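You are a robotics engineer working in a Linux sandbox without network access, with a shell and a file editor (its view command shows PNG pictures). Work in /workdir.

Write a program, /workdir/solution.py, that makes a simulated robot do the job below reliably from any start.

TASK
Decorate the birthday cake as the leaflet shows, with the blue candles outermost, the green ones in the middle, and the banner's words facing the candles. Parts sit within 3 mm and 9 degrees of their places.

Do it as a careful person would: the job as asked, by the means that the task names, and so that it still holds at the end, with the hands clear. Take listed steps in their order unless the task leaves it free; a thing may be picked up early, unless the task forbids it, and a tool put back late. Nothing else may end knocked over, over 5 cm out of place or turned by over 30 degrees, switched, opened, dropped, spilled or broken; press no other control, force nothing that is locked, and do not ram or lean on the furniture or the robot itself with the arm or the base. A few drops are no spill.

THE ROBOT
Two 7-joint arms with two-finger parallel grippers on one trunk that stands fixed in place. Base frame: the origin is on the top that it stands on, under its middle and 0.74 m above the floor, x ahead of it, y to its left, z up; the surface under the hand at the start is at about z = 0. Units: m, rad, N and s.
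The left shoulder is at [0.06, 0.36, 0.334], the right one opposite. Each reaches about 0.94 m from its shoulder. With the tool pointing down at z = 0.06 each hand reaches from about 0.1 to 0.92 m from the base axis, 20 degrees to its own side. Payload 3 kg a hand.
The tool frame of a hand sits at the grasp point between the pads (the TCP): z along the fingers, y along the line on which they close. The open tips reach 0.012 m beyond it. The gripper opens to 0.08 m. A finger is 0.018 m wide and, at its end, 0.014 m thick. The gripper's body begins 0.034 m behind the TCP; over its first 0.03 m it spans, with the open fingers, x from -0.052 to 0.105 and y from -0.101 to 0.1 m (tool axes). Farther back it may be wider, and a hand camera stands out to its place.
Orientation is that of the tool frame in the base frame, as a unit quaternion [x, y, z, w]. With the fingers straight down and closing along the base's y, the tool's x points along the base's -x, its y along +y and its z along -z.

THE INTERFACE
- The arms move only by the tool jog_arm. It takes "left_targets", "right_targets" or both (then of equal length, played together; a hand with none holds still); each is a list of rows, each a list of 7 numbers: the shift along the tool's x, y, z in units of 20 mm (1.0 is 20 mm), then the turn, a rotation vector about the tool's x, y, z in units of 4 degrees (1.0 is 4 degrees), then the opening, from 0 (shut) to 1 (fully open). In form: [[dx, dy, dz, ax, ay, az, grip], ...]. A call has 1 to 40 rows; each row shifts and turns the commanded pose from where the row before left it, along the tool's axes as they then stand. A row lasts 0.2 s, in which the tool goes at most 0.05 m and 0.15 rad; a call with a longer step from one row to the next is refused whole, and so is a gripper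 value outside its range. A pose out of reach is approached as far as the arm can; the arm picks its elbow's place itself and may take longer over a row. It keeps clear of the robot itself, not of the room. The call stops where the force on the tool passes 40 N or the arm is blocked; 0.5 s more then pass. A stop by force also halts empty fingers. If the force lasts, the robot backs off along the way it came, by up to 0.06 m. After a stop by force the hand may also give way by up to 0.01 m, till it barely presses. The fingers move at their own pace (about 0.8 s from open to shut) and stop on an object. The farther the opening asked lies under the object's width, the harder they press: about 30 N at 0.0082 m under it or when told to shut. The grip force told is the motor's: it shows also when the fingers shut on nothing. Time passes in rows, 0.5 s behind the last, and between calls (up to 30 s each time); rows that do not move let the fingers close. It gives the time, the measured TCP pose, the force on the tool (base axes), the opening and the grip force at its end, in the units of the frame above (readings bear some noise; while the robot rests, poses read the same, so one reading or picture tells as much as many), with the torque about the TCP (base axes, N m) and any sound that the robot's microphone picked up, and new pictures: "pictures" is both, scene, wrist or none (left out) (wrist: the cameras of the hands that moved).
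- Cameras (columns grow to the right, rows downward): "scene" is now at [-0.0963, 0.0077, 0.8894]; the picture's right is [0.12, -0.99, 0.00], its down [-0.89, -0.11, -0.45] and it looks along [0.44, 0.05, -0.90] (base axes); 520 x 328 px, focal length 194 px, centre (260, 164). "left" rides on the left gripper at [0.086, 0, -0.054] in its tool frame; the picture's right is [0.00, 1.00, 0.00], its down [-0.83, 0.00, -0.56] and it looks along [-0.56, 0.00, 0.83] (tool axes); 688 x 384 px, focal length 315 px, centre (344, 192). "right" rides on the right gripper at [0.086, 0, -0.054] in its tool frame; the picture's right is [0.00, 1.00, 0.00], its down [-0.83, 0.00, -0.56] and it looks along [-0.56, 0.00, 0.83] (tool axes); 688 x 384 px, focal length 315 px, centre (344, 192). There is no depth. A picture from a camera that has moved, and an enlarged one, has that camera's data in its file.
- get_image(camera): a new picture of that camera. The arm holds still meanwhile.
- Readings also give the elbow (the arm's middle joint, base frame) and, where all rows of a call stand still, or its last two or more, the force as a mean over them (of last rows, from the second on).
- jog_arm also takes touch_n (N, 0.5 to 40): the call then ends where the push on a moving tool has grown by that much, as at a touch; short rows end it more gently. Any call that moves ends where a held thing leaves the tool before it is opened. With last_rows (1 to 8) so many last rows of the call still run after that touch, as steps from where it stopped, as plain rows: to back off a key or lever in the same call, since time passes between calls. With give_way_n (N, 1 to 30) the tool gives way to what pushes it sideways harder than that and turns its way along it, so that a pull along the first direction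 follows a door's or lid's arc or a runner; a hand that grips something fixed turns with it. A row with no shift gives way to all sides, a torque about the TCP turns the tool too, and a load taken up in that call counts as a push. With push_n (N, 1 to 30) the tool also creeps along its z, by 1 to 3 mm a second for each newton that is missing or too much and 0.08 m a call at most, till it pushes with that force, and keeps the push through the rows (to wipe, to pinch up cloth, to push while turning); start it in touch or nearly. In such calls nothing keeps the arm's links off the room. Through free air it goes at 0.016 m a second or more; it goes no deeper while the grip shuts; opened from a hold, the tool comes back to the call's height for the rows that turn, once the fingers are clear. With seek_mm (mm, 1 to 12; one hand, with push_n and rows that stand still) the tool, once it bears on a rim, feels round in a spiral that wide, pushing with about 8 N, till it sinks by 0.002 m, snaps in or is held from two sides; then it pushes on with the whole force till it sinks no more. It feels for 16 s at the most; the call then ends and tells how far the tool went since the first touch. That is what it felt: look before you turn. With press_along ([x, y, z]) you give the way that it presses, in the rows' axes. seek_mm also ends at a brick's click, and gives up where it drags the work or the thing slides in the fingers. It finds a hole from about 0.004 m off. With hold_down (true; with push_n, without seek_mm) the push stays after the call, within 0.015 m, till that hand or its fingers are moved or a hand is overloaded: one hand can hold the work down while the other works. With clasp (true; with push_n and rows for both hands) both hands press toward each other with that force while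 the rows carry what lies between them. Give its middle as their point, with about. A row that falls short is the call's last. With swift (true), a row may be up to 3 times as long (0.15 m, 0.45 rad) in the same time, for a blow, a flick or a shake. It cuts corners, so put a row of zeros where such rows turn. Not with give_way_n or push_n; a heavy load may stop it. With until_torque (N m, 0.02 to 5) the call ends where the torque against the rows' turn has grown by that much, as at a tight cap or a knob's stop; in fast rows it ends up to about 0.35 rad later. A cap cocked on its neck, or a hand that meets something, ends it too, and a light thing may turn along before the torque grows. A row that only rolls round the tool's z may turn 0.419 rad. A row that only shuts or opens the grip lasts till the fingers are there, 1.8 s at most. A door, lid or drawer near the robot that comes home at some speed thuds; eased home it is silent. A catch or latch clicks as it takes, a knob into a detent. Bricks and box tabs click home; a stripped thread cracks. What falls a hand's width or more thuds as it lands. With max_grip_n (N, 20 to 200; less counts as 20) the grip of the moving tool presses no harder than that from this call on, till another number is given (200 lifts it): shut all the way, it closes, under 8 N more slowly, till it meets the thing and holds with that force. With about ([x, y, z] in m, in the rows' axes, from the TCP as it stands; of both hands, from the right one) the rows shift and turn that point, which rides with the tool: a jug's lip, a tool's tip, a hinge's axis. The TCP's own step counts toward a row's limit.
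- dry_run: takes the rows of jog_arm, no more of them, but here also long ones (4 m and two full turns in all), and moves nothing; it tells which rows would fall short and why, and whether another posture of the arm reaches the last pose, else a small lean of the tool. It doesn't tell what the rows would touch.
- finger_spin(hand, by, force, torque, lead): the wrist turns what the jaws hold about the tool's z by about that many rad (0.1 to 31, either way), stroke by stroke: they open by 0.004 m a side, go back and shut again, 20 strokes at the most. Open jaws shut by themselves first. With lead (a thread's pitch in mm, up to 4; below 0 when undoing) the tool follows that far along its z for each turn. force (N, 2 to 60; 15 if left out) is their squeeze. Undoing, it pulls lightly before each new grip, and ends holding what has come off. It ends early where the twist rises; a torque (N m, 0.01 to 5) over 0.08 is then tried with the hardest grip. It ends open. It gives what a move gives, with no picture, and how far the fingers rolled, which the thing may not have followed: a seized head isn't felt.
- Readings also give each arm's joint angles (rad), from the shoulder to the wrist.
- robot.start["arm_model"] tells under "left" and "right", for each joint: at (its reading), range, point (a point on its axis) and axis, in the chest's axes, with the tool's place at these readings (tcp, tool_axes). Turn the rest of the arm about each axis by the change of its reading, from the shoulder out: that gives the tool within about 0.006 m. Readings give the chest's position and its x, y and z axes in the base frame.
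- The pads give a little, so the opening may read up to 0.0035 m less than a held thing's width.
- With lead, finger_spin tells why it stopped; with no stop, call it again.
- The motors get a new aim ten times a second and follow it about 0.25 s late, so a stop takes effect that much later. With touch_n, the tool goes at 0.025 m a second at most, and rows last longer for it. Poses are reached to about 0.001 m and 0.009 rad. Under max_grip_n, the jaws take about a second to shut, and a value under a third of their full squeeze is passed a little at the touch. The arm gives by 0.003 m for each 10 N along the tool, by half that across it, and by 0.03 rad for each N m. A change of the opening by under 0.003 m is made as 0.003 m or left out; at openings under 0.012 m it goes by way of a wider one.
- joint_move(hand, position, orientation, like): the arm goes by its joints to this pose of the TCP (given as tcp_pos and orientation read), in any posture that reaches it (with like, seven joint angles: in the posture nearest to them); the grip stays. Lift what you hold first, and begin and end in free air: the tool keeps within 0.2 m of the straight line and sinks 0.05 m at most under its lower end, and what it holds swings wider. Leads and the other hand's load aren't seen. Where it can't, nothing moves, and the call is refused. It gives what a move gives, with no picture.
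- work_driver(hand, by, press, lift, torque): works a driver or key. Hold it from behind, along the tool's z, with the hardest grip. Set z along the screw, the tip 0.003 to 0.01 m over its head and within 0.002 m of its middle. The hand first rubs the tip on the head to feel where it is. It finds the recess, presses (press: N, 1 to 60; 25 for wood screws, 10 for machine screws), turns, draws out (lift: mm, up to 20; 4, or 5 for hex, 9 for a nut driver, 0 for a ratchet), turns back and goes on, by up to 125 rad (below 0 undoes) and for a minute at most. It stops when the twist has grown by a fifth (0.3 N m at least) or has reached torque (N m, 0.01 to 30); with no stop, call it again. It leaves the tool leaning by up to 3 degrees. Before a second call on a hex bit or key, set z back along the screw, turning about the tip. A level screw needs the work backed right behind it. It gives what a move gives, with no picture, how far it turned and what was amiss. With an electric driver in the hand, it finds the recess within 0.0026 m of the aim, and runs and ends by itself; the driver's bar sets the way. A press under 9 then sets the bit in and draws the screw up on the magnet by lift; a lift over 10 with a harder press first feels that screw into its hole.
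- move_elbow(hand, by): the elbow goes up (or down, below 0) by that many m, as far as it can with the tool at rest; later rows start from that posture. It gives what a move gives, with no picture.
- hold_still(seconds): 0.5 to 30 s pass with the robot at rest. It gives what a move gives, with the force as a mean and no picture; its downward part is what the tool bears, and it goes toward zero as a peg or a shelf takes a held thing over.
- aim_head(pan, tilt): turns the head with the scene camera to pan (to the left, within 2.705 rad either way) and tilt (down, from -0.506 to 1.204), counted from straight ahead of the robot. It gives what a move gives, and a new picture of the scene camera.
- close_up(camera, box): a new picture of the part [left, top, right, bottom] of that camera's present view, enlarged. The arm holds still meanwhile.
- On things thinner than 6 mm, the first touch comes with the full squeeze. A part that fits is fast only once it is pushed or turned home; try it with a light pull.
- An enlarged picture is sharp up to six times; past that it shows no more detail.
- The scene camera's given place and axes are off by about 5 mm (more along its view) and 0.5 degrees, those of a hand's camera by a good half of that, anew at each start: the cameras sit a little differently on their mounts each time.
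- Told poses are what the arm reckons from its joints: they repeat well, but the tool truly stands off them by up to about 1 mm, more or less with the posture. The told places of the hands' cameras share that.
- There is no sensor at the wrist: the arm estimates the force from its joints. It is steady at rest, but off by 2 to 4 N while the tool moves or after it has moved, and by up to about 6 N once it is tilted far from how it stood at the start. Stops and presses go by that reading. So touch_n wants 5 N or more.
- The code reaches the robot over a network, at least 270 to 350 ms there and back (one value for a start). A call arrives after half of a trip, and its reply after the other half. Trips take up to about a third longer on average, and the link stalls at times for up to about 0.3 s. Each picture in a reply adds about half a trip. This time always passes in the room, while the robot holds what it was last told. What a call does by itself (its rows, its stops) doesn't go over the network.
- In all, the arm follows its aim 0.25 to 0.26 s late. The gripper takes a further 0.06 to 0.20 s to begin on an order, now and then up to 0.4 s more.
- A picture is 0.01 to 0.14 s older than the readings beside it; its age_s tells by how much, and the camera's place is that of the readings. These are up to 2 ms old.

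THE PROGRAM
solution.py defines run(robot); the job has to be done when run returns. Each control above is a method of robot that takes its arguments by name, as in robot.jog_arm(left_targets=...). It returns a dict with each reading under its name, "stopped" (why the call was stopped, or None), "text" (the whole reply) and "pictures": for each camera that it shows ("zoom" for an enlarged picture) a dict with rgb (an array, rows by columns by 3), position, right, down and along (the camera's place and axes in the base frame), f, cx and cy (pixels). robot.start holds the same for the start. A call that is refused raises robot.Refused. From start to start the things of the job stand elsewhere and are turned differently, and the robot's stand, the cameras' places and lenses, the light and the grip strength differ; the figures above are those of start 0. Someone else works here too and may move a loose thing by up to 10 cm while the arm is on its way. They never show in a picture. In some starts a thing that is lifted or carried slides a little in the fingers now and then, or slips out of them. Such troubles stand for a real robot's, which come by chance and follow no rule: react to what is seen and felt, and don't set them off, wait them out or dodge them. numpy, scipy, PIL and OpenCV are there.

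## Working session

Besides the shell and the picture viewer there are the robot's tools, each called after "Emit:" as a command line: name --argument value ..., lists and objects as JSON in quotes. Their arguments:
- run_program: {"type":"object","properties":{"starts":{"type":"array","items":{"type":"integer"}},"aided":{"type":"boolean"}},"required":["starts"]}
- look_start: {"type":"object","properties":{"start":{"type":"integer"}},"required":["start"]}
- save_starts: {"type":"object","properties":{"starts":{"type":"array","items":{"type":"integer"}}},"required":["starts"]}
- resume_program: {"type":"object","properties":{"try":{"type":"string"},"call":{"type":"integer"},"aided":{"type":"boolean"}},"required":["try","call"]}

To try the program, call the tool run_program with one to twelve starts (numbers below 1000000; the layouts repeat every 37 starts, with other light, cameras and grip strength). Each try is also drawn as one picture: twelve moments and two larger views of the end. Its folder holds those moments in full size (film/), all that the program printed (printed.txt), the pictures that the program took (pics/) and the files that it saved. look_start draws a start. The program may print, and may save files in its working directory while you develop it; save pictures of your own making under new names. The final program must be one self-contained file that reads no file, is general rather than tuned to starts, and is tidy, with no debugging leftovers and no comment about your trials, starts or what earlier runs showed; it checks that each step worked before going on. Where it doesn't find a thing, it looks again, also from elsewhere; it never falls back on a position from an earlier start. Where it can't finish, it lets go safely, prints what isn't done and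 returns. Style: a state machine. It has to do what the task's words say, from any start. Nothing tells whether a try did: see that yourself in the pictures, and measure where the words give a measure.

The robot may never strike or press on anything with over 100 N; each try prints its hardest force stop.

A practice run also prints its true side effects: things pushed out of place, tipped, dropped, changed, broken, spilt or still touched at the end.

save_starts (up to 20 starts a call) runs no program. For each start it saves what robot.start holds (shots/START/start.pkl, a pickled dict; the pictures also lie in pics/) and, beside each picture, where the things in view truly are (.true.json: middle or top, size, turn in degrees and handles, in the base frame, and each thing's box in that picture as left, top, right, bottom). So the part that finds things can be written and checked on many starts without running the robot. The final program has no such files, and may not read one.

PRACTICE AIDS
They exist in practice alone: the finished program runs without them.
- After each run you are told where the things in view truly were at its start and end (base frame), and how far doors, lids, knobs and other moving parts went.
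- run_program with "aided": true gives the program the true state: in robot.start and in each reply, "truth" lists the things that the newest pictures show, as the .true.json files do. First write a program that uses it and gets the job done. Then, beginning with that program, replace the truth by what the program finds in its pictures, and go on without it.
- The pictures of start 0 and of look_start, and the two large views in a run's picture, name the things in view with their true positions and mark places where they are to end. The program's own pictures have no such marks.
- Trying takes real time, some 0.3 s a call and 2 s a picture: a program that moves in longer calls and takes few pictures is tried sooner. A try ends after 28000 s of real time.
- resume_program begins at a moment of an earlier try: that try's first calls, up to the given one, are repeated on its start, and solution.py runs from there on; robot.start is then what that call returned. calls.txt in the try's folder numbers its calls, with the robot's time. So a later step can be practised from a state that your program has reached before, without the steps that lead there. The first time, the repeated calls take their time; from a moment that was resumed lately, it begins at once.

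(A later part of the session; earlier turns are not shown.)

Emit:
run_program --starts '[32,33,34,35,36,155,158,160,162,163,151,167]'

```text
start 32: the program ran to its end; ended at 2003 s after 893 calls; force stops 0; side effects: none; picture: runs/028_start32/film.png
truly, at the start (base frame, m): birthday cake middle [0.225, 0.069, 0.047], turned -167.0 degrees; sugar rose middle [0.537, 0.255, 0.021], turned -102.0 degrees; sugar rose middle [0.407, 0.257, 0.029], turned -3.0 degrees; sugar rose middle [0.205, 0.372, 0.02], turned 99.0 degrees; candle holder middle [0.433, 0.534, 0.012], turned 136.0 degrees; candle holder middle [0.635, 0.376, 0.013], turned 138.0 degrees; candle holder middle [0.56, 0.41, 0.013], turned -49.0 degrees; striped banner post middle [0.379, -0.2, 0.081], turned -119.0 degrees; striped banner post middle [0.307, -0.333, 0.081], turned -119.0 degrees; birthday banner middle [0.305, -0.247, 0.038], turned -119.0 degrees; gold star middle [0.358, -0.244, 0.048], turned -119.0 degrees; gold star middle [0.331, -0.293, 0.048], turned -119.0 degrees; cake leaflet middle [0.645, 0.074, 0.133], turned -91.0 degrees; rose stand middle [0.357, 0.355, 0.015], turned -90.0 degrees; candy cane middle [0.467, 0.611, 0.044], turned -90.0 degrees; candy cane middle [0.427, 0.61, 0.044], turned -90.0 degrees
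truly, at the end (base frame, m): birthday cake middle [0.225, 0.069, 0.047], turned -167.0 degrees; sugar rose middle [0.26, 0.069, 0.086], turned -16.0 degrees; sugar rose middle [0.222, 0.083, 0.086], turned 155.0 degrees; sugar rose middle [0.194, 0.054, 0.086], turned 157.0 degrees; candle holder middle [0.155, 0.071, 0.084], turned -169.0 degrees; candle holder middle [0.288, 0.102, 0.084], turned -27.0 degrees; candle holder middle [0.165, 0.107, 0.084], turned 26.0 degrees; candle holder middle [0.263, 0.129, 0.084], turned -28.0 degrees; candle holder middle [0.192, 0.132, 0.084], turned 36.0 degrees; candle holder middle [0.228, 0.141, 0.084], turned 109.0 degrees; blue candle middle [0.288, 0.103, 0.127], turned 123.0 degrees; yellow candle middle [0.264, 0.129, 0.127], turned -42.0 degrees; green candle middle [0.192, 0.131, 0.127], turned -152.0 degrees; green candle middle [0.228, 0.141, 0.127], turned 158.0 degrees; yellow candle middle [0.165, 0.107, 0.127], turned 118.0 degrees; striped banner post middle [0.294, 0.037, 0.122], turned -47.0 degrees
the red rose at (0, -14) mm is in place
the red rose at (-34, 8) mm is in place
the red rose at (34, 8) mm is in place
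the yellow post at (-60, 48) mm is in place
the yellow post at (60, 48) mm is in place
the teal banner at (0, 48) mm is in place
the yellow star at (-60, 48) mm is in place
the yellow star at (60, 48) mm is in place
the white candle holder at (-68.6, -18.4) mm is in place
the white candle holder at (-50.2, -50.2) mm is in place
the white candle holder at (-18.4, -68.6) mm is in place
the white candle holder at (18.4, -68.6) mm is in place
the white candle holder at (50.2, -50.2) mm is in place
the white candle holder at (68.6, -18.4) mm is in place
the blue candle at (-68.6, -18.4) mm is in place
the yellow candle at (-50.2, -50.2) mm is in place
the green candle at (-18.4, -68.6) mm is in place
the green candle at (18.4, -68.6) mm is in place
the yellow candle at (50.2, -50.2) mm is in place
the blue candle at (68.6, -18.4) mm is in place

start 33: the program ran to its end; ended at 1794 s after 872 calls; force stops 0; side effects: none; picture: runs/028_start33/film.png
truly, at the start (base frame, m): birthday cake middle [0.319, -0.137, 0.047], turned 92.0 degrees; sugar rose middle [0.499, 0.254, 0.02], turned -108.0 degrees; sugar rose middle [0.324, 0.267, 0.02], turned 34.0 degrees; sugar rose middle [0.458, 0.291, 0.02], turned -68.0 degrees; candle holder middle [0.117, 0.065, 0.013], turned -87.0 degrees; candle holder middle [0.5, 0.113, 0.008], turned 113.0 degrees; blue candle middle [0.374, -0.442, 0.043], turned -119.0 degrees; yellow candle middle [0.363, -0.368, 0.043], turned -119.0 degrees; green candle middle [0.402, -0.39, 0.043], turned -119.0 degrees; yellow candle middle [0.345, -0.495, 0.043], turned -119.0 degrees; blue candle middle [0.334, -0.421, 0.043], turned -119.0 degrees; striped banner post middle [0.487, -0.417, 0.081], turned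 -119.0 degrees; striped banner post middle [0.415, -0.55, 0.081], turned -119.0 degrees; birthday banner middle [0.414, -0.464, 0.038], turned -119.0 degrees; gold star middle [0.466, -0.461, 0.048], turned -119.0 degrees; gold star middle [0.439, -0.51, 0.048], turned -119.0 degrees
truly, at the end (base frame, m): birthday cake middle [0.319, -0.137, 0.047], turned 92.0 degrees; sugar rose middle [0.333, -0.137, 0.086], turned 47.0 degrees; sugar rose middle [0.312, -0.171, 0.086], turned 18.0 degrees; sugar rose middle [0.311, -0.103, 0.086], turned -35.0 degrees; candle holder middle [0.336, -0.067, 0.084], turned 98.0 degrees; candle holder middle [0.387, -0.116, 0.084], turned 75.0 degrees; candle holder middle [0.388, -0.153, 0.084], turned -6.0 degrees; candle holder middle [0.368, -0.085, 0.084], turned 7.0 degrees; candle holder middle [0.341, -0.206, 0.084], turned 12.0 degrees; candle holder middle [0.37, -0.186, 0.084], turned -105.0 degrees; blue candle middle [0.34, -0.205, 0.127], turned -64.0 degrees; yellow candle middle [0.371, -0.186, 0.127], turned -58.0 degrees; green candle middle [0.387, -0.116, 0.127], turned -38.0 degrees; green candle middle [0.389, -0.153, 0.127], turned -73.0 degrees; yellow candle middle [0.369, -0.086, 0.127], turned -128.0 degrees; blue candle middle [0.336, -0.068, 0.127], turned -118.0 degrees
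the red rose at (0, -14) mm is in place
the red rose at (-34, 8) mm is in place
the red rose at (34, 8) mm is in place
the yellow post at (-60, 48) mm is in place
the yellow post at (60, 48) mm is in place
the teal banner at (0, 48) mm is in place
the yellow star at (-60, 48) mm is in place
the yellow star at (60, 48) mm is in place
the white candle holder at (-68.6, -18.4) mm is in place
the right arm finds no way
the white candle holder at (-50.2, -50.2) mm is in place
the white candle holder at (-18.4, -68.6) mm is in place
the white candle holder at (18.4, -68.6) mm is in place
the white candle holder at (50.2, -50.2) mm is in place
the right hand did not get hold of the candle holder
the candle holder is no longer there
the white candle holder at (68.6, -18.4) mm is in place
the blue candle at (-68.6, -18.4) mm is in place
the yellow candle at (-50.2, -50.2) mm is in place
the green candle at (-18.4, -68.6) mm is in place
the green candle at (18.4, -68.6) mm is in place
the yellow candle at (50.2, -50.2) mm is in place
the blue candle at (68.6, -18.4) mm is in place

start 34: the program ran to its end; ended at 2123 s after 987 calls; force stops 0; side effects: none; picture: runs/028_start34/film.png
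truly, at the start (base frame, m): birthday cake middle [0.367, -0.03, 0.047], turned -90.0 degrees; sugar rose middle [0.59, 0.169, 0.02], turned -14.0 degrees; sugar rose middle [0.234, 0.276, 0.015], turned 138.0 degrees; candle holder middle [0.468, 0.262, 0.008], turned 150.0 degrees; candle holder middle [0.47, 0.12, 0.013], turned -119.0 degrees; candle holder middle [0.549, 0.316, 0.013], turned 49.0 degrees; candle holder middle [0.499, 0.283, 0.012], turned 59.0 degrees; striped banner post middle [0.407, -0.256, 0.081], turned -94.0 degrees; striped banner post middle [0.395, -0.406, 0.081], turned -94.0 degrees; birthday banner middle [0.359, -0.329, 0.038], turned -94.0 degrees; gold star middle [0.405, -0.304, 0.048], turned -94.0 degrees; gold star middle [0.401, -0.36, 0.048], turned -94.0 degrees; cake leaflet middle [0.635, -0.072, 0.133], turned -87.0 degrees; candle stand middle [0.333, -0.327, 0.026], turned -94.0 degrees; rose stand middle [0.366, 0.234, 0.015], turned -90.0 degrees
truly, at the end (base frame, m): birthday cake middle [0.367, -0.03, 0.047], turned -90.0 degrees; sugar rose middle [0.353, -0.03, 0.086], turned 3.0 degrees; sugar rose middle [0.375, 0.004, 0.086], turned 47.0 degrees; sugar rose middle [0.375, -0.064, 0.086], turned -14.0 degrees; candle holder middle [0.298, -0.012, 0.084], turned 16.0 degrees; candle holder middle [0.316, -0.08, 0.084], turned -5.0 degrees; candle holder middle [0.316, 0.02, 0.084], turned -147.0 degrees; candle holder middle [0.349, -0.098, 0.084], turned -140.0 degrees; candle holder middle [0.348, 0.038, 0.084], turned -40.0 degrees; candle holder middle [0.298, -0.048, 0.084], turned 175.0 degrees; blue candle middle [0.348, 0.038, 0.127], turned 75.0 degrees; yellow candle middle [0.316, 0.02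, 0.127], turned -50.0 degrees; green candle middle [0.298, -0.049, 0.127], turned 175.0 degrees; green candle middle [0.298, -0.012, 0.127], turned -45.0 degrees; yellow candle middle [0.316, -0.08, 0.127], turned -150.0 degrees; blue candle middle [0.349, -0.098, 0.127], turned 80.0 degrees
the red rose at (0, -14) mm is in place
the red rose at (-34, 8) mm is in place
no hand gets at the rose
the yellow post in the stand is in place
the red rose at (34, 8) mm is in place
the yellow post at (-60, 48) mm is in place
the yellow post at (60, 48) mm is in place
the teal banner at (0, 48) mm is in place
the yellow star at (-60, 48) mm is in place
the yellow star at (60, 48) mm is in place
the white candle holder at (-68.6, -18.4) mm is in place
the white candle holder at (-50.2, -50.2) mm is in place
the white candle holder at (-18.4, -68.6) mm is in place
the white candle holder at (18.4, -68.6) mm is in place
the white candle holder at (50.2, -50.2) mm is in place
the white candle holder at (68.6, -18.4) mm is in place
the blue candle at (-68.6, -18.4) mm is in place
the yellow candle at (-50.2, -50.2) mm is in place
the green candle at (-18.4, -68.6) mm is in place
the green candle at (18.4, -68.6) mm is in place
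the yellow candle at (50.2, -50.2) mm is in place
the blue candle at (68.6, -18.4) mm is in place

start 35: the program ran to its end; ended at 2192 s after 1037 calls; force stops 0; side effects: none; picture: runs/028_start35/film.png
truly, at the start (base frame, m): birthday cake middle [0.369, -0.123, 0.047], turned 179.0 degrees; sugar rose middle [0.212, -0.131, 0.02], turned -105.0 degrees; sugar rose middle [0.445, 0.155, 0.029], turned 150.0 degrees; sugar rose middle [0.228, 0.0, 0.021], turned 76.0 degrees; candle holder middle [0.125, 0.215, 0.013], turned -20.0 degrees; candle holder middle [0.531, 0.292, 0.008], turned -30.0 degrees; candle holder middle [0.496, 0.031, 0.008], turned 112.0 degrees; candle holder middle [0.416, 0.056, 0.026], turned 161.0 degrees; striped banner post middle [0.409, -0.297, 0.081], turned -55.0 degrees; striped banner post middle [0.495, -0.42, 0.081], turned -55.0 degrees; birthday banner middle [0.418, -0.383, 0.038], turned -55.0 degrees; gold star middle [0.438, -0.335, 0.048], turned -55.0 degrees; gold star middle [0.471, -0.381, 0.048], turned -55.0 degrees; candle stand middle [0.397, -0.398, 0.026], turned -55.0 degrees; cake leaflet middle [0.641, -0.13, 0.133], turned -90.0 degrees; rose stand middle [0.357, 0.155, 0.015], turned -90.0 degrees
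truly, at the end (base frame, m): birthday cake middle [0.369, -0.123, 0.047], turned 179.0 degrees; sugar rose middle [0.335, -0.13, 0.086], turned -139.0 degrees; sugar rose middle [0.403, -0.132, 0.086], turned 118.0 degrees; sugar rose middle [0.37, -0.108, 0.086], turned -156.0 degrees; candle holder middle [0.32, -0.072, 0.084], turned -36.0 degrees; candle holder middle [0.42, -0.074, 0.084], turned -179.0 degrees; candle holder middle [0.388, -0.054, 0.084], turned 150.0 degrees; candle holder middle [0.438, -0.105, 0.084], turned 64.0 degrees; candle holder middle [0.352, -0.054, 0.084], turned -153.0 degrees; candle holder middle [0.301, -0.104, 0.084], turned -28.0 degrees; blue candle middle [0.438, -0.104, 0.127], turned -16.0 degrees; yellow candle middle [0.42, -0.074, 0.127], turned -21.0 degrees; green candle middle [0.352, -0.054, 0.127], turned 59.0 degrees; green candle middle [0.388, -0.054, 0.127], turned -115.0 degrees; yellow candle middle [0.32, -0.072, 0.127], turned -12.0 degrees; blue candle middle [0.301, -0.104, 0.127], turned 39.0 degrees
the rose does not come to rest over its seat
the right hand did not get hold of the rose
the right hand did not get hold of the rose
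the rose does not go in
the rose is no longer there
the red rose at (0, -14) mm is in place
the red rose at (-34, 8) mm is in place
the red rose at (34, 8) mm is in place
the yellow post at (-60, 48) mm is in place
the yellow post at (60, 48) mm is in place
the teal banner at (0, 48) mm is in place
the yellow star at (-60, 48) mm is in place
the yellow star at (60, 48) mm is in place
the white candle holder at (-68.6, -18.4) mm is in place
the white candle holder at (-50.2, -50.2) mm is in place
the white candle holder at (-18.4, -68.6) mm is in place
the white candle holder at (18.4, -68.6) mm is in place
the white candle holder at (50.2, -50.2) mm is in place
the white candle holder at (68.6, -18.4) mm is in place
the blue candle at (-68.6, -18.4) mm is in place
the yellow candle at (-50.2, -50.2) mm is in place
the green candle at (-18.4, -68.6) mm is in place
the green candle at (18.4, -68.6) mm is in place
the yellow candle at (50.2, -50.2) mm is in place
the blue candle at (68.6, -18.4) mm is in place

start 36: the program ran to its end; ended at 1731 s after 830 calls; force stops 0; side effects: none; picture: runs/028_start36/film.png
truly, at the start (base frame, m): birthday cake middle [0.384, -0.115, 0.047], turned -91.0 degrees; sugar rose middle [0.522, 0.159, 0.021], turned -121.0 degrees; sugar rose middle [0.188, -0.062, 0.021], turned 177.0 degrees; sugar rose middle [0.175, 0.144, 0.02], turned -140.0 degrees; candle holder middle [0.201, 0.201, 0.012], turned 121.0 degrees; candle holder middle [0.539, 0.068, 0.008], turned 15.0 degrees; blue candle middle [0.365, -0.441, 0.043], turned -90.0 degrees; yellow candle middle [0.32, -0.381, 0.043], turned -90.0 degrees; green candle middle [0.321, -0.501, 0.043], turned -90.0 degrees; green candle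 middle [0.365, -0.381, 0.043], turned -90.0 degrees; yellow candle middle [0.366, -0.501, 0.043], turned -90.0 degrees; blue candle middle [0.32, -0.441, 0.043], turned -90.0 degrees; striped banner post middle [0.453, -0.364, 0.081], turned -90.0 degrees; striped banner post middle [0.454, -0.515, 0.081], turned -90.0 degrees; birthday banner middle [0.411, -0.441, 0.038], turned -90.0 degrees; gold star middle [0.455, -0.412, 0.048], turned -90.0 degrees
truly, at the end (base frame, m): birthday cake middle [0.384, -0.115, 0.047], turned -91.0 degrees; sugar rose middle [0.369, -0.114, 0.086], turned -56.0 degrees; sugar rose middle [0.391, -0.149, 0.086], turned 2.0 degrees; sugar rose middle [0.392, -0.082, 0.086], turned -37.0 degrees; candle holder middle [0.363, -0.183, 0.084], turned 170.0 degrees; candle holder middle [0.367, -0.045, 0.084], turned 99.0 degrees; candle holder middle [0.334, -0.063, 0.084], turned 108.0 degrees; candle holder middle [0.332, -0.164, 0.084], turned -58.0 degrees; candle holder middle [0.315, -0.095, 0.084], turned -146.0 degrees; candle holder middle [0.314, -0.131, 0.084], turned 144.0 degrees; blue candle middle [0.366, -0.045, 0.127], turned 83.0 degrees; yellow candle middle [0.334, -0.064, 0.127], turned 78.0 degrees; green candle middle [0.314, -0.131, 0.127], turned -106.0 degrees; green candle middle [0.315, -0.096, 0.127], turned -171.0 degrees; yellow candle middle [0.332, -0.164, 0.127], turned -78.0 degrees; blue candle middle [0.364, -0.183, 0.127], turned 99.0 degrees
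the red rose at (0, -14) mm is in place
the red rose at (-34, 8) mm is in place
the red rose at (34, 8) mm is in place
the yellow post at (-60, 48) mm is in place
the yellow post at (60, 48) mm is in place
the teal banner at (0, 48) mm is in place
the yellow star at (-60, 48) mm is in place
the yellow star at (60, 48) mm is in place
the white candle holder at (-68.6, -18.4) mm is in place
the white candle holder at (-50.2, -50.2) mm is in place
the white candle holder at (-18.4, -68.6) mm is in place
the white candle holder at (18.4, -68.6) mm is in place
the white candle holder at (50.2, -50.2) mm is in place
the white candle holder at (68.6, -18.4) mm is in place
the blue candle at (-68.6, -18.4) mm is in place
the yellow candle at (-50.2, -50.2) mm is in place
the green candle at (-18.4, -68.6) mm is in place
the green candle at (18.4, -68.6) mm is in place
the yellow candle at (50.2, -50.2) mm is in place
the blue candle at (68.6, -18.4) mm is in place

start 155: the program ran to its end; ended at 1643 s after 845 calls; force stops 0; side effects: none; picture: runs/028_start155/film.png
truly, at the start (base frame, m): birthday cake middle [0.315, -0.048, 0.047], turned -3.0 degrees; sugar rose middle [0.557, 0.413, 0.02], turned 133.0 degrees; sugar rose middle [0.281, 0.414, 0.02], turned -51.0 degrees; sugar rose middle [0.476, 0.172, 0.02], turned -146.0 degrees; candle holder middle [0.569, 0.263, 0.008], turned 30.0 degrees; candle holder middle [0.472, 0.287, 0.013], turned -140.0 degrees; candle holder middle [0.451, 0.009, 0.008], turned 97.0 degrees; striped banner post middle [0.349, -0.42, 0.081], turned -100.0 degrees; birthday banner middle [0.321, -0.34, 0.038], turned -100.0 degrees; cake leaflet middle [0.641, -0.03, 0.133], turned -90.0 degrees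; rose stand middle [0.353, 0.245, 0.015], turned -96.0 degrees; candle stand middle [0.295, -0.335, 0.026], turned -100.0 degrees
truly, at the end (base frame, m): birthday cake middle [0.315, -0.048, 0.047], turned -3.0 degrees; sugar rose middle [0.35, -0.042, 0.086], turned -130.0 degrees; sugar rose middle [0.282, -0.038, 0.086], turned -174.0 degrees; sugar rose middle [0.314, -0.062, 0.086], turned -83.0 degrees; candle holder middle [0.362, -0.101, 0.084], turned -113.0 degrees; candle holder middle [0.329, -0.117, 0.084], turned 144.0 degrees; candle holder middle [0.246, -0.062, 0.084], turned 3.0 degrees; candle holder middle [0.383, -0.071, 0.084], turned 70.0 degrees; candle holder middle [0.262, -0.094, 0.084], turned -153.0 degrees; candle holder middle [0.293, -0.115, 0.084], turned 178.0 degrees; blue candle middle [0.247, -0.062, 0.127], turned -174.0 degrees; yellow candle middle [0.262, -0.095, 0.127], turned -133.0 degrees; green candle middle [0.33, -0.117, 0.127], turned -154.0 degrees; green candle middle [0.293, -0.115, 0.127], turned -103.0 degrees; yellow candle middle [0.362, -0.101, 0.127], turned -79.0 degrees; blue candle middle [0.383, -0.07, 0.127], turned 127.0 degrees
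the red rose at (0, -14) mm is in place
the red rose at (-34, 8) mm is in place
the red rose at (34, 8) mm is in place
the yellow post at (-60, 48) mm is in place
the yellow post at (60, 48) mm is in place
the teal banner at (0, 48) mm is in place
the yellow star at (-60, 48) mm is in place
the yellow star at (60, 48) mm is in place
the white candle holder at (-68.6, -18.4) mm is in place
the white candle holder at (-50.2, -50.2) mm is in place
the white candle holder at (-18.4, -68.6) mm is in place
the white candle holder at (18.4, -68.6) mm is in place
the white candle holder at (50.2, -50.2) mm is in place
the white candle holder at (68.6, -18.4) mm is in place
the blue candle at (-68.6, -18.4) mm is in place
the yellow candle at (-50.2, -50.2) mm is in place
the green candle at (-18.4, -68.6) mm is in place
the green candle at (18.4, -68.6) mm is in place
the yellow candle at (50.2, -50.2) mm is in place
the blue candle at (68.6, -18.4) mm is in place

start 158: the program ran to its end; ended at 1577 s after 818 calls; force stops 0; side effects: none; picture: runs/028_start158/film.png
truly, at the start (base frame, m): birthday cake middle [0.389, -0.209, 0.047], turned -87.0 degrees; sugar rose middle [0.57, 0.188, 0.02], turned -98.0 degrees; sugar rose middle [0.504, -0.037, 0.02], turned -99.0 degrees; sugar rose middle [0.14, -0.027, 0.021], turned 57.0 degrees; candle holder middle [0.21, 0.029, 0.008], turned -68.0 degrees; candle holder middle [0.224, 0.176, 0.008], turned 96.0 degrees; candle holder middle [0.41, 0.252, 0.013], turned -150.0 degrees; striped banner post middle [0.336, -0.444, 0.081], turned -80.0 degrees; striped banner post middle [0.362, -0.593, 0.081], turned -80.0 degrees; birthday banner middle [0.308, -0.527, 0.038], turned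 -80.0 degrees; gold star middle [0.347, -0.491, 0.048], turned -80.0 degrees; gold star middle [0.356, -0.547, 0.048], turned -80.0 degrees; cake leaflet middle [0.641, -0.23, 0.133], turned -90.0 degrees; candle stand middle [0.283, -0.531, 0.026], turned -80.0 degrees; rose stand middle [0.357, 0.055, 0.015], turned -90.0 degrees; candy cane middle [0.467, 0.311, 0.044], turned -90.0 degrees
truly, at the end (base frame, m): birthday cake middle [0.389, -0.209, 0.047], turned -87.0 degrees; sugar rose middle [0.398, -0.243, 0.086], turned -59.0 degrees; sugar rose middle [0.374, -0.21, 0.086], turned 145.0 degrees; sugar rose middle [0.395, -0.175, 0.086], turned 126.0 degrees; candle holder middle [0.367, -0.142, 0.084], turned 118.0 degrees; candle holder middle [0.373, -0.279, 0.084], turned 52.0 degrees; candle holder middle [0.319, -0.194, 0.084], turned 21.0 degrees; candle holder middle [0.336, -0.161, 0.084], turned -46.0 degrees; candle holder middle [0.321, -0.231, 0.084], turned -5.0 degrees; candle holder middle [0.341, -0.262, 0.084], turned 93.0 degrees; blue candle middle [0.367, -0.142, 0.127], turned 77.0 degrees; yellow candle middle [0.336, -0.16, 0.127], turned 157.0 degrees; green candle middle [0.32, -0.232, 0.127], turned -97.0 degrees; green candle middle [0.319, -0.194, 0.127], turned 14.0 degrees; yellow candle middle [0.341, -0.261, 0.127], turned -57.0 degrees; blue candle middle [0.373, -0.279, 0.127], turned -102.0 degrees
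the red rose at (0, -14) mm is in place
the red rose at (-34, 8) mm is in place
the red rose at (34, 8) mm is in place
the yellow post at (-60, 48) mm is in place
the yellow post at (60, 48) mm is in place
the teal banner at (0, 48) mm is in place
the yellow star at (-60, 48) mm is in place
the yellow star at (60, 48) mm is in place
the white candle holder at (-68.6, -18.4) mm is in place
the white candle holder at (-50.2, -50.2) mm is in place
the right hand did not get hold of the candle holder
the white candle holder at (-18.4, -68.6) mm is in place
the white candle holder at (18.4, -68.6) mm is in place
the white candle holder at (50.2, -50.2) mm is in place
the candle holder is no longer there
the white candle holder at (68.6, -18.4) mm is in place
the blue candle at (-68.6, -18.4) mm is in place
the yellow candle at (-50.2, -50.2) mm is in place
the green candle at (-18.4, -68.6) mm is in place
the green candle at (18.4, -68.6) mm is in place
the yellow candle at (50.2, -50.2) mm is in place
the blue candle at (68.6, -18.4) mm is in place

start 160: the program ran to its end; ended at 2207 s after 1167 calls; force stops 0; side effects: none; picture: runs/028_start160/film.png
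truly, at the start (base frame, m): birthday cake middle [0.258, -0.209, 0.047], turned 7.0 degrees; sugar rose middle [0.416, 0.196, 0.02], turned 134.0 degrees; sugar rose middle [0.504, 0.049, 0.021], turned -3.0 degrees; sugar rose middle [0.121, 0.211, 0.021], turned 30.0 degrees; candle holder middle [0.401, -0.133, 0.013], turned -64.0 degrees; candle holder middle [0.452, -0.204, 0.008], turned -55.0 degrees; candle holder middle [0.501, -0.194, 0.008], turned -31.0 degrees; candle holder middle [0.128, 0.109, 0.008], turned -105.0 degrees; green candle middle [0.273, -0.452, 0.043], turned -96.0 degrees; striped banner post middle [0.362, -0.445, 0.081], turned -96.0 degrees; striped banner post middle [0.345, -0.595, 0.081], turned -96.0 degrees; birthday banner middle [0.312, -0.517, 0.038], turned -96.0 degrees; gold star middle [0.359, -0.494, 0.048], turned -96.0 degrees; gold star middle [0.352, -0.549, 0.048], turned -96.0 degrees; candle stand middle [0.286, -0.514, 0.026], turned -96.0 degrees; cake leaflet middle [0.644, -0.273, 0.133], turned -90.0 degrees
truly, at the end (base frame, m): birthday cake middle [0.257, -0.209, 0.047], turned 7.0 degrees; sugar rose middle [0.29, -0.196, 0.086], turned 123.0 degrees; sugar rose middle [0.259, -0.222, 0.086], turned -6.0 degrees; sugar rose middle [0.223, -0.205, 0.086], turned -171.0 degrees; candle holder middle [0.248, -0.279, 0.084], turned 145.0 degrees; candle holder middle [0.214, -0.264, 0.084], turned -19.0 degrees; candle holder middle [0.314, -0.253, 0.084], turned 96.0 degrees; candle holder middle [0.284, -0.275, 0.084], turned -87.0 degrees; candle holder middle [0.191, -0.235, 0.084], turned 26.0 degrees; blue candle middle [0.192, -0.235, 0.127], turned -124.0 degrees; yellow candle middle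 [0.214, -0.264, 0.127], turned -138.0 degrees; green candle middle [0.284, -0.275, 0.127], turned 18.0 degrees; green candle middle [0.248, -0.279, 0.127], turned -124.0 degrees; yellow candle middle [0.314, -0.253, 0.127], turned -68.0 degrees; blue candle middle [0.328, -0.218, 0.127], turned -28.0 degrees; striped banner post middle [0.191, -0.167, 0.122], turned -173.0 degrees
the red rose at (0, -14) mm is in place
the rose has slipped out of the fingers
the red rose at (-34, 8) mm is in place
the red rose at (34, 8) mm is in place
the yellow post at (-60, 48) mm is in place
the yellow post at (60, 48) mm is in place
the teal banner at (0, 48) mm is in place
the yellow star at (-60, 48) mm is in place
the yellow star at (60, 48) mm is in place
the white candle holder at (-68.6, -18.4) mm is in place
the white candle holder at (-50.2, -50.2) mm is in place
the white candle holder at (-18.4, -68.6) mm is in place
the candle holder does not go in
the white candle holder at (18.4, -68.6) mm is in place
the white candle holder at (50.2, -50.2) mm is in place
the white candle holder at (68.6, -18.4) mm is in place
the blue candle at (-68.6, -18.4) mm is in place
the yellow candle at (-50.2, -50.2) mm is in place
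the green candle at (-18.4, -68.6) mm is in place
the green candle at (18.4, -68.6) mm is in place
the yellow candle at (50.2, -50.2) mm is in place
the blue candle at (68.6, -18.4) mm is in place
the yellow star at (60, 48) mm is out of place
a part is not to be found
a part is not to be found
a part is not to be found
a part is not to be found
a part is not to be found
a part is not to be found
a part is not to be found
a part is not to be found
a part is not to be found
a part is not to be found
a part is not to be found
a part is not to be found
a part is not to be found
a part is not to be found
not done: the yellow star at (60, 48) mm

start 162: the program ran to its end; ended at 1618 s after 852 calls; force stops 0; side effects: none; picture: runs/028_start162/film.png
truly, at the start (base frame, m): birthday cake middle [0.399, -0.069, 0.047], turned -90.0 degrees; sugar rose middle [0.528, 0.07, 0.02], turned -117.0 degrees; sugar rose middle [0.223, 0.112, 0.021], turned -116.0 degrees; sugar rose middle [0.531, 0.211, 0.021], turned 53.0 degrees; candle holder middle [0.105, 0.188, 0.013], turned 118.0 degrees; candle holder middle [0.213, 0.15, 0.012], turned 34.0 degrees; candle holder middle [0.165, 0.192, 0.012], turned -119.0 degrees; candle holder middle [0.224, 0.21, 0.013], turned 71.0 degrees; candle holder middle [0.468, 0.103, 0.013], turned -124.0 degrees; yellow candle middle [0.351, -0.451, 0.043], turned -79.0 degrees; striped banner post middle [0.412, -0.301, 0.081], turned -79.0 degrees; striped banner post middle [0.44, -0.449, 0.081], turned -79.0 degrees; birthday banner middle [0.385, -0.384, 0.038], turned -79.0 degrees; gold star middle [0.423, -0.348, 0.048], turned -79.0 degrees; gold star middle [0.433, -0.403, 0.048], turned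 -79.0 degrees; cake leaflet middle [0.648, -0.049, 0.133], turned -89.0 degrees
truly, at the end (base frame, m): birthday cake middle [0.399, -0.069, 0.047], turned -90.0 degrees; sugar rose middle [0.407, -0.103, 0.086], turned 161.0 degrees; sugar rose middle [0.386, -0.069, 0.086], turned 32.0 degrees; sugar rose middle [0.408, -0.034, 0.086], turned 26.0 degrees; candle holder middle [0.331, -0.088, 0.084], turned -4.0 degrees; candle holder middle [0.348, -0.019, 0.084], turned 65.0 degrees; candle holder middle [0.33, -0.052, 0.084], turned 106.0 degrees; candle holder middle [0.349, -0.119, 0.084], turned -163.0 degrees; candle holder middle [0.38, -0.001, 0.084], turned -110.0 degrees; candle holder middle [0.381, -0.138, 0.084], turned 83.0 degrees; blue candle middle [0.38, -0.001, 0.127], turned 70.0 degrees; yellow candle middle [0.348, -0.019, 0.127], turned 95.0 degrees; green candle middle [0.331, -0.088, 0.127], turned -119.0 degrees; green candle middle [0.33, -0.052, 0.127], turned 5.0 degrees; yellow candle middle [0.348, -0.12, 0.127], turned -59.0 degrees; blue candle middle [0.382, -0.138, 0.127], turned 75.0 degrees
the red rose at (0, -14) mm is in place
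the red rose at (-34, 8) mm is in place
the red rose at (34, 8) mm is in place
the yellow post at (-60, 48) mm is in place
the yellow post at (60, 48) mm is in place
the teal banner at (0, 48) mm is in place
the yellow star at (-60, 48) mm is in place
the yellow star at (60, 48) mm is in place
the white candle holder at (-68.6, -18.4) mm is in place
the white candle holder at (-50.2, -50.2) mm is in place
the white candle holder at (-18.4, -68.6) mm is in place
the white candle holder at (18.4, -68.6) mm is in place
the white candle holder at (50.2, -50.2) mm is in place
the white candle holder at (68.6, -18.4) mm is in place
the blue candle at (-68.6, -18.4) mm is in place
the yellow candle at (-50.2, -50.2) mm is in place
the green candle at (-18.4, -68.6) mm is in place
the green candle at (18.4, -68.6) mm is in place
the yellow candle at (50.2, -50.2) mm is in place
the blue candle at (68.6, -18.4) mm is in place

start 163: the program ran to its end; ended at 1783 s after 846 calls; force stops 0; side effects: none; picture: runs/028_start163/film.png
truly, at the start (base frame, m): birthday cake middle [0.386, -0.118, 0.047], turned 179.0 degrees; sugar rose middle [0.26, -0.032, 0.021], turned -56.0 degrees; sugar rose middle [0.548, 0.245, 0.02], turned 109.0 degrees; sugar rose middle [0.247, 0.117, 0.021], turned 85.0 degrees; striped banner post middle [0.408, -0.361, 0.081], turned -96.0 degrees; striped banner post middle [0.392, -0.511, 0.081], turned -96.0 degrees; birthday banner middle [0.359, -0.432, 0.038], turned -96.0 degrees; gold star middle [0.405, -0.409, 0.048], turned -96.0 degrees; gold star middle [0.399, -0.465, 0.048], turned -96.0 degrees; candle stand middle [0.333, -0.429, 0.026], turned -96.0 degrees; cake leaflet middle [0.635,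 -0.122, 0.133], turned -92.0 degrees; rose stand middle [0.357, 0.155, 0.015], turned -90.0 degrees
truly, at the end (base frame, m): birthday cake middle [0.386, -0.118, 0.047], turned 179.0 degrees; sugar rose middle [0.42, -0.126, 0.086], turned -111.0 degrees; sugar rose middle [0.352, -0.125, 0.086], turned -176.0 degrees; sugar rose middle [0.386, -0.103, 0.086], turned 136.0 degrees; candle holder middle [0.437, -0.068, 0.084], turned -161.0 degrees; candle holder middle [0.405, -0.049, 0.084], turned 166.0 degrees; candle holder middle [0.369, -0.049, 0.084], turned -156.0 degrees; candle holder middle [0.337, -0.067, 0.084], turned 140.0 degrees; candle holder middle [0.455, -0.1, 0.084], turned -50.0 degrees; candle holder middle [0.317, -0.098, 0.084], turned 173.0 degrees; blue candle middle [0.455, -0.099, 0.127], turned -45.0 degrees; yellow candle middle [0.437, -0.068, 0.127], turned -37.0 degrees; green candle middle [0.369, -0.05, 0.127], turned -40.0 degrees; green candle middle [0.405, -0.048, 0.127], turned -172.0 degrees; yellow candle middle [0.336, -0.067, 0.127], turned -31.0 degrees; blue candle middle [0.317, -0.098, 0.127], turned 69.0 degrees
the red rose at (0, -14) mm is in place
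the red rose at (-34, 8) mm is in place
the red rose at (34, 8) mm is in place
the yellow post at (-60, 48) mm is in place
the yellow post at (60, 48) mm is in place
the teal banner at (0, 48) mm is in place
the yellow star at (-60, 48) mm is in place
the yellow star at (60, 48) mm is in place
the white candle holder at (-68.6, -18.4) mm is in place
the white candle holder at (-50.2, -50.2) mm is in place
the white candle holder at (-18.4, -68.6) mm is in place
the white candle holder at (18.4, -68.6) mm is in place
the white candle holder at (50.2, -50.2) mm is in place
the white candle holder at (68.6, -18.4) mm is in place
the blue candle at (-68.6, -18.4) mm is in place
the yellow candle at (-50.2, -50.2) mm is in place
the green candle at (-18.4, -68.6) mm is in place
the green candle at (18.4, -68.6) mm is in place
the yellow candle at (50.2, -50.2) mm is in place
the blue candle at (68.6, -18.4) mm is in place

start 151: the program ran to its end; ended at 1527 s after 810 calls; force stops 0; side effects: none; picture: runs/028_start151/film.png
truly, at the start (base frame, m): birthday cake middle [0.302, 0.108, 0.047], turned 95.0 degrees; sugar rose middle [0.392, 0.483, 0.02], turned 88.0 degrees; sugar rose middle [0.576, 0.296, 0.021], turned -163.0 degrees; sugar rose middle [0.229, 0.314, 0.02], turned -104.0 degrees; candle holder middle [0.59, 0.365, 0.008], turned 14.0 degrees; candle holder middle [0.62, 0.275, 0.012], turned -23.0 degrees; candle holder middle [0.47, 0.124, 0.013], turned 105.0 degrees; striped banner post middle [0.46, -0.302, 0.081], turned -76.0 degrees; birthday banner middle [0.402, -0.239, 0.038], turned -76.0 degrees; gold star middle [0.438, -0.202, 0.048], turned -76.0 degrees; gold star middle [0.451, -0.256, 0.048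], turned -76.0 degrees; cake leaflet middle [0.629, 0.016, 0.133], turned -90.0 degrees; rose stand middle [0.357, 0.355, 0.015], turned -90.0 degrees; candle stand middle [0.377, -0.246, 0.026], turned -76.0 degrees
truly, at the end (base frame, m): birthday cake middle [0.302, 0.108, 0.047], turned 95.0 degrees; sugar rose middle [0.315, 0.109, 0.086], turned -32.0 degrees; sugar rose middle [0.291, 0.141, 0.086], turned 135.0 degrees; sugar rose middle [0.298, 0.074, 0.086], turned 79.0 degrees; candle holder middle [0.314, 0.178, 0.084], turned -139.0 degrees; blue candle middle [0.326, 0.041, 0.127], turned -155.0 degrees; yellow candle middle [0.348, 0.162, 0.127], turned -115.0 degrees; blue candle middle [0.314, 0.178, 0.127], turned -120.0 degrees; striped banner post middle [0.26, 0.044, 0.122], turned 165.0 degrees; striped banner post middle [0.249, 0.164, 0.122], turned -130.0 degrees; birthday banner middle [0.255, 0.104, 0.167], turned 95.0 degrees; gold star middle [0.26, 0.044, 0.205], turned 95.0 degrees; gold star middle [0.249, 0.164, 0.205], turned -84.0 degrees
the red rose at (0, -14) mm is in place
the red rose at (-34, 8) mm is in place
the red rose at (34, 8) mm is in place
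the yellow post at (-60, 48) mm is in place
the yellow post at (60, 48) mm is in place
the teal banner at (0, 48) mm is in place
the yellow star at (-60, 48) mm is in place
the yellow star at (60, 48) mm is in place
the white candle holder at (-68.6, -18.4) mm is in place
the white candle holder at (-50.2, -50.2) mm is in place
the white candle holder at (-18.4, -68.6) mm is in place
the white candle holder at (18.4, -68.6) mm is in place
the white candle holder at (50.2, -50.2) mm is in place
the white candle holder at (68.6, -18.4) mm is in place
the blue candle at (-68.6, -18.4) mm is in place
the yellow candle at (-50.2, -50.2) mm is in place
the green candle at (-18.4, -68.6) mm is in place
the green candle at (18.4, -68.6) mm is in place
the yellow candle at (50.2, -50.2) mm is in place
the blue candle at (68.6, -18.4) mm is in place

start 167: the program ran to its end; ended at 1577 s after 815 calls; force stops 0; side effects: none; picture: runs/028_start167/film.png
truly, at the start (base frame, m): birthday cake middle [0.257, -0.149, 0.047], turned 175.0 degrees; sugar rose middle [0.199, 0.054, 0.02], turned -129.0 degrees; sugar rose middle [0.172, 0.234, 0.02], turned 170.0 degrees; sugar rose middle [0.454, -0.041, 0.02], turned 104.0 degrees; candle holder middle [0.534, 0.2, 0.008], turned -6.0 degrees; candle holder middle [0.527, 0.152, 0.013], turned 66.0 degrees; candle holder middle [0.132, 0.161, 0.012], turned 29.0 degrees; candle holder middle [0.241, 0.172, 0.012], turned 137.0 degrees; candle holder middle [0.511, -0.006, 0.008], turned 130.0 degrees; blue candle middle [0.365, -0.43, 0.043], turned -92.0 degrees; yellow candle middle [0.322, -0.369, 0.043], turned -92.0 degrees; green candle middle [0.318, -0.489, 0.043], turned -92.0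 degrees; green candle middle [0.367, -0.37, 0.043], turned -92.0 degrees; yellow candle middle [0.363, -0.49, 0.043], turned -92.0 degrees; blue candle middle [0.32, -0.429, 0.043], turned -92.0 degrees; striped banner post middle [0.456, -0.357, 0.081], turned -92.0 degrees
truly, at the end (base frame, m): birthday cake middle [0.257, -0.149, 0.047], turned 175.0 degrees; sugar rose middle [0.258, -0.135, 0.086], turned 55.0 degrees; sugar rose middle [0.29, -0.16, 0.086], turned -133.0 degrees; sugar rose middle [0.221, -0.154, 0.086], turned 108.0 degrees; candle holder middle [0.245, -0.079, 0.084], turned -111.0 degrees; candle holder middle [0.281, -0.083, 0.084], turned -115.0 degrees; candle holder middle [0.211, -0.095, 0.084], turned 48.0 degrees; candle holder middle [0.326, -0.137, 0.084], turned 62.0 degrees; candle holder middle [0.19, -0.124, 0.084], turned -37.0 degrees; candle holder middle [0.311, -0.103, 0.084], turned 165.0 degrees; blue candle middle [0.326, -0.137, 0.127], turned -35.0 degrees; yellow candle middle [0.311, -0.103, 0.127], turned -25.0 degrees; green candle middle [0.245, -0.079, 0.127], turned -55.0 degrees; green candle middle [0.282, -0.083, 0.127], turned -85.0 degrees; yellow candle middle [0.211, -0.096, 0.127], turned -10.0 degrees; blue candle middle [0.19, -0.124, 0.127], turned -10.0 degrees
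the red rose at (0, -14) mm is in place
the red rose at (-34, 8) mm is in place
the red rose at (34, 8) mm is in place
the yellow post at (-60, 48) mm is in place
the yellow post at (60, 48) mm is in place
the teal banner at (0, 48) mm is in place
the yellow star at (-60, 48) mm is in place
the yellow star at (60, 48) mm is in place
the white candle holder at (-68.6, -18.4) mm is in place
the white candle holder at (-50.2, -50.2) mm is in place
the white candle holder at (-18.4, -68.6) mm is in place
the white candle holder at (18.4, -68.6) mm is in place
the white candle holder at (50.2, -50.2) mm is in place
the white candle holder at (68.6, -18.4) mm is in place
the blue candle at (-68.6, -18.4) mm is in place
the yellow candle at (-50.2, -50.2) mm is in place
the green candle at (-18.4, -68.6) mm is in place
the green candle at (18.4, -68.6) mm is in place
the yellow candle at (50.2, -50.2) mm is in place
the blue candle at (68.6, -18.4) mm is in place
```

```bash
cd /workdir; ls runs/028_start160; cat runs/028_start160/printed.txt; tail -90 runs/028_start160/calls.txt | cut -c1-200; ls runs/028_start160/pics | tail -60
```

```text
calls.txt
film
film.png
pics
printed.txt
solution.py
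the red rose at (0, -14) mm is in place
the rose has slipped out of the fingers
the red rose at (-34, 8) mm is in place
the red rose at (34, 8) mm is in place
the yellow post at (-60, 48) mm is in place
the yellow post at (60, 48) mm is in place
the teal banner at (0, 48) mm is in place
the yellow star at (-60, 48) mm is in place
the yellow star at (60, 48) mm is in place
the white candle holder at (-68.6, -18.4) mm is in place
the white candle holder at (-50.2, -50.2) mm is in place
the white candle holder at (-18.4, -68.6) mm is in place
the candle holder does not go in
the white candle holder at (18.4, -68.6) mm is in place
the white candle holder at (50.2, -50.2) mm is in place
the white candle holder at (68.6, -18.4) mm is in place
the blue candle at (-68.6, -18.4) mm is in place
the yellow candle at (-50.2, -50.2) mm is in place
the green candle at (-18.4, -68.6) mm is in place
the green candle at (18.4, -68.6) mm is in place
the yellow candle at (50.2, -50.2) mm is in place
the blue candle at (68.6, -18.4) mm is in place
the yellow star at (60, 48) mm is out of place
a part is not to be found
a part is not to be found
a part is not to be found
a part is not to be found
a part is not to be found
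a part is not to be found
a part is not to be found
a part is not to be found
a part is not to be found
a part is not to be found
a part is not to be found
a part is not to be found
a part is not to be found
a part is not to be found
not done: the yellow star at (60, 48) mm
1074 2045.8 s joint_move
1075 2046.2 s get_image
1076 2048.8 s joint_move
1077 2049.1 s get_image
1078 2049.7 s close_up
1079 2055.0 s joint_move
1080 2055.3 s get_image
1081 2057.3 s joint_move
1082 2057.7 s get_image
1083 2060.8 s joint_move
1084 2061.2 s get_image
1085 2063.6 s joint_move
1086 2063.9 s get_image
1087 2067.1 s joint_move
1088 2067.4 s get_image
1089 2068.0 s close_up
1090 2069.7 s close_up
1091 2073.6 s joint_move
1092 2073.9 s get_image
1093 2077.6 s joint_move
1094 2077.9 s get_image
1095 2080.1 s joint_move
1096 2080.5 s get_image
1097 2083.4 s joint_move
1098 2083.7 s get_image
1099 2084.7 s close_up
1100 2091.7 s joint_move
1101 2092.1 s get_image
1102 2099.4 s joint_move
1103 2099.8 s get_image
1104 2100.4 s close_up
1105 2103.7 s joint_move
1106 2104.1 s get_image
1107 2107.2 s joint_move
1108 2107.5 s get_image
1109 2110.6 s joint_move
1110 2110.9 s get_image
1111 2114.5 s joint_move
1112 2114.9 s get_image
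1113 2115.5 s close_up
1114 2120.2 s joint_move
1115 2120.6 s get_image
1116 2123.0 s joint_move
1117 2123.4 s get_image
1118 2126.3 s joint_move
1119 2126.6 s get_image
1120 2128.9 s joint_move
1121 2129.3 s get_image
1122 2129.9 s close_up
1123 2133.2 s joint_move
1124 2133.5 s get_image
1125 2135.7 s joint_move
1126 2136.0 s get_image
1127 2136.6 s close_up
1128 2140.0 s joint_move
1129 2140.3 s get_image
1130 2143.3 s joint_move
1131 2143.7 s get_image
1132 2147.0 s joint_move
1133 2147.4 s get_image
1134 2148.0 s close_up
1135 2149.8 s close_up
1136 2151.2 s close_up
1137 2155.3 s joint_move
1138 2155.7 s get_image
1139 2158.5 s joint_move
1140 2158.9 s get_image
1141 2161.3 s joint_move
1142 2161.7 s get_image
1143 2165.1 s joint_move
1144 2166.8 s joint_move
1145 2167.2 s get_image
1146 2170.3 s joint_move
1147 2170.7 s get_image
1148 2173.2 s joint_move
1149 2173.6 s get_image
1150 2176.2 s joint_move
1151 2178.7 s joint_move
1152 2179.1 s get_image
1153 2179.7 s close_up
1154 2183.8 s joint_move
1155 2184.2 s close_up
1156 2190.4 s joint_move
1157 2193.1 s joint_move
1158 2193.5 s close_up
1159 2197.6 s joint_move
1160 2200.8 s joint_move
1161 2201.1 s close_up
1162 2204.8 s joint_move
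1163 2206.6 s joint_move
945_left.json
945_left.png
946_zoom.json
946_zoom.png
947_zoom.json
947_zoom.png
950_right.json
950_right.png
952_left.json
952_left.png
954_left.json
954_left.png
955_zoom.json
955_zoom.png
957_left.json
957_left.png
959_right.json
959_right.png
961_right.json
961_right.png
963_right.json
963_right.png
965_left.json
965_left.png
967_right.json
967_right.png
969_left.json
969_left.png
971_right.json
971_right.png
973_left.json
973_left.png
975_left.json
975_left.png
977_right.json
977_right.png
979_left.json
979_left.png
981_left.json
981_left.png
983_left.json
983_left.png
985_right.json
985_right.png
987_right.json
987_right.png
990_left.json
990_left.png
991_zoom.json
991_zoom.png
993_left.json
993_left.png
995_right.json
995_right.png
996_zoom.json
996_zoom.png
998_right.json
998_right.png
999_zoom.json
999_zoom.png
```

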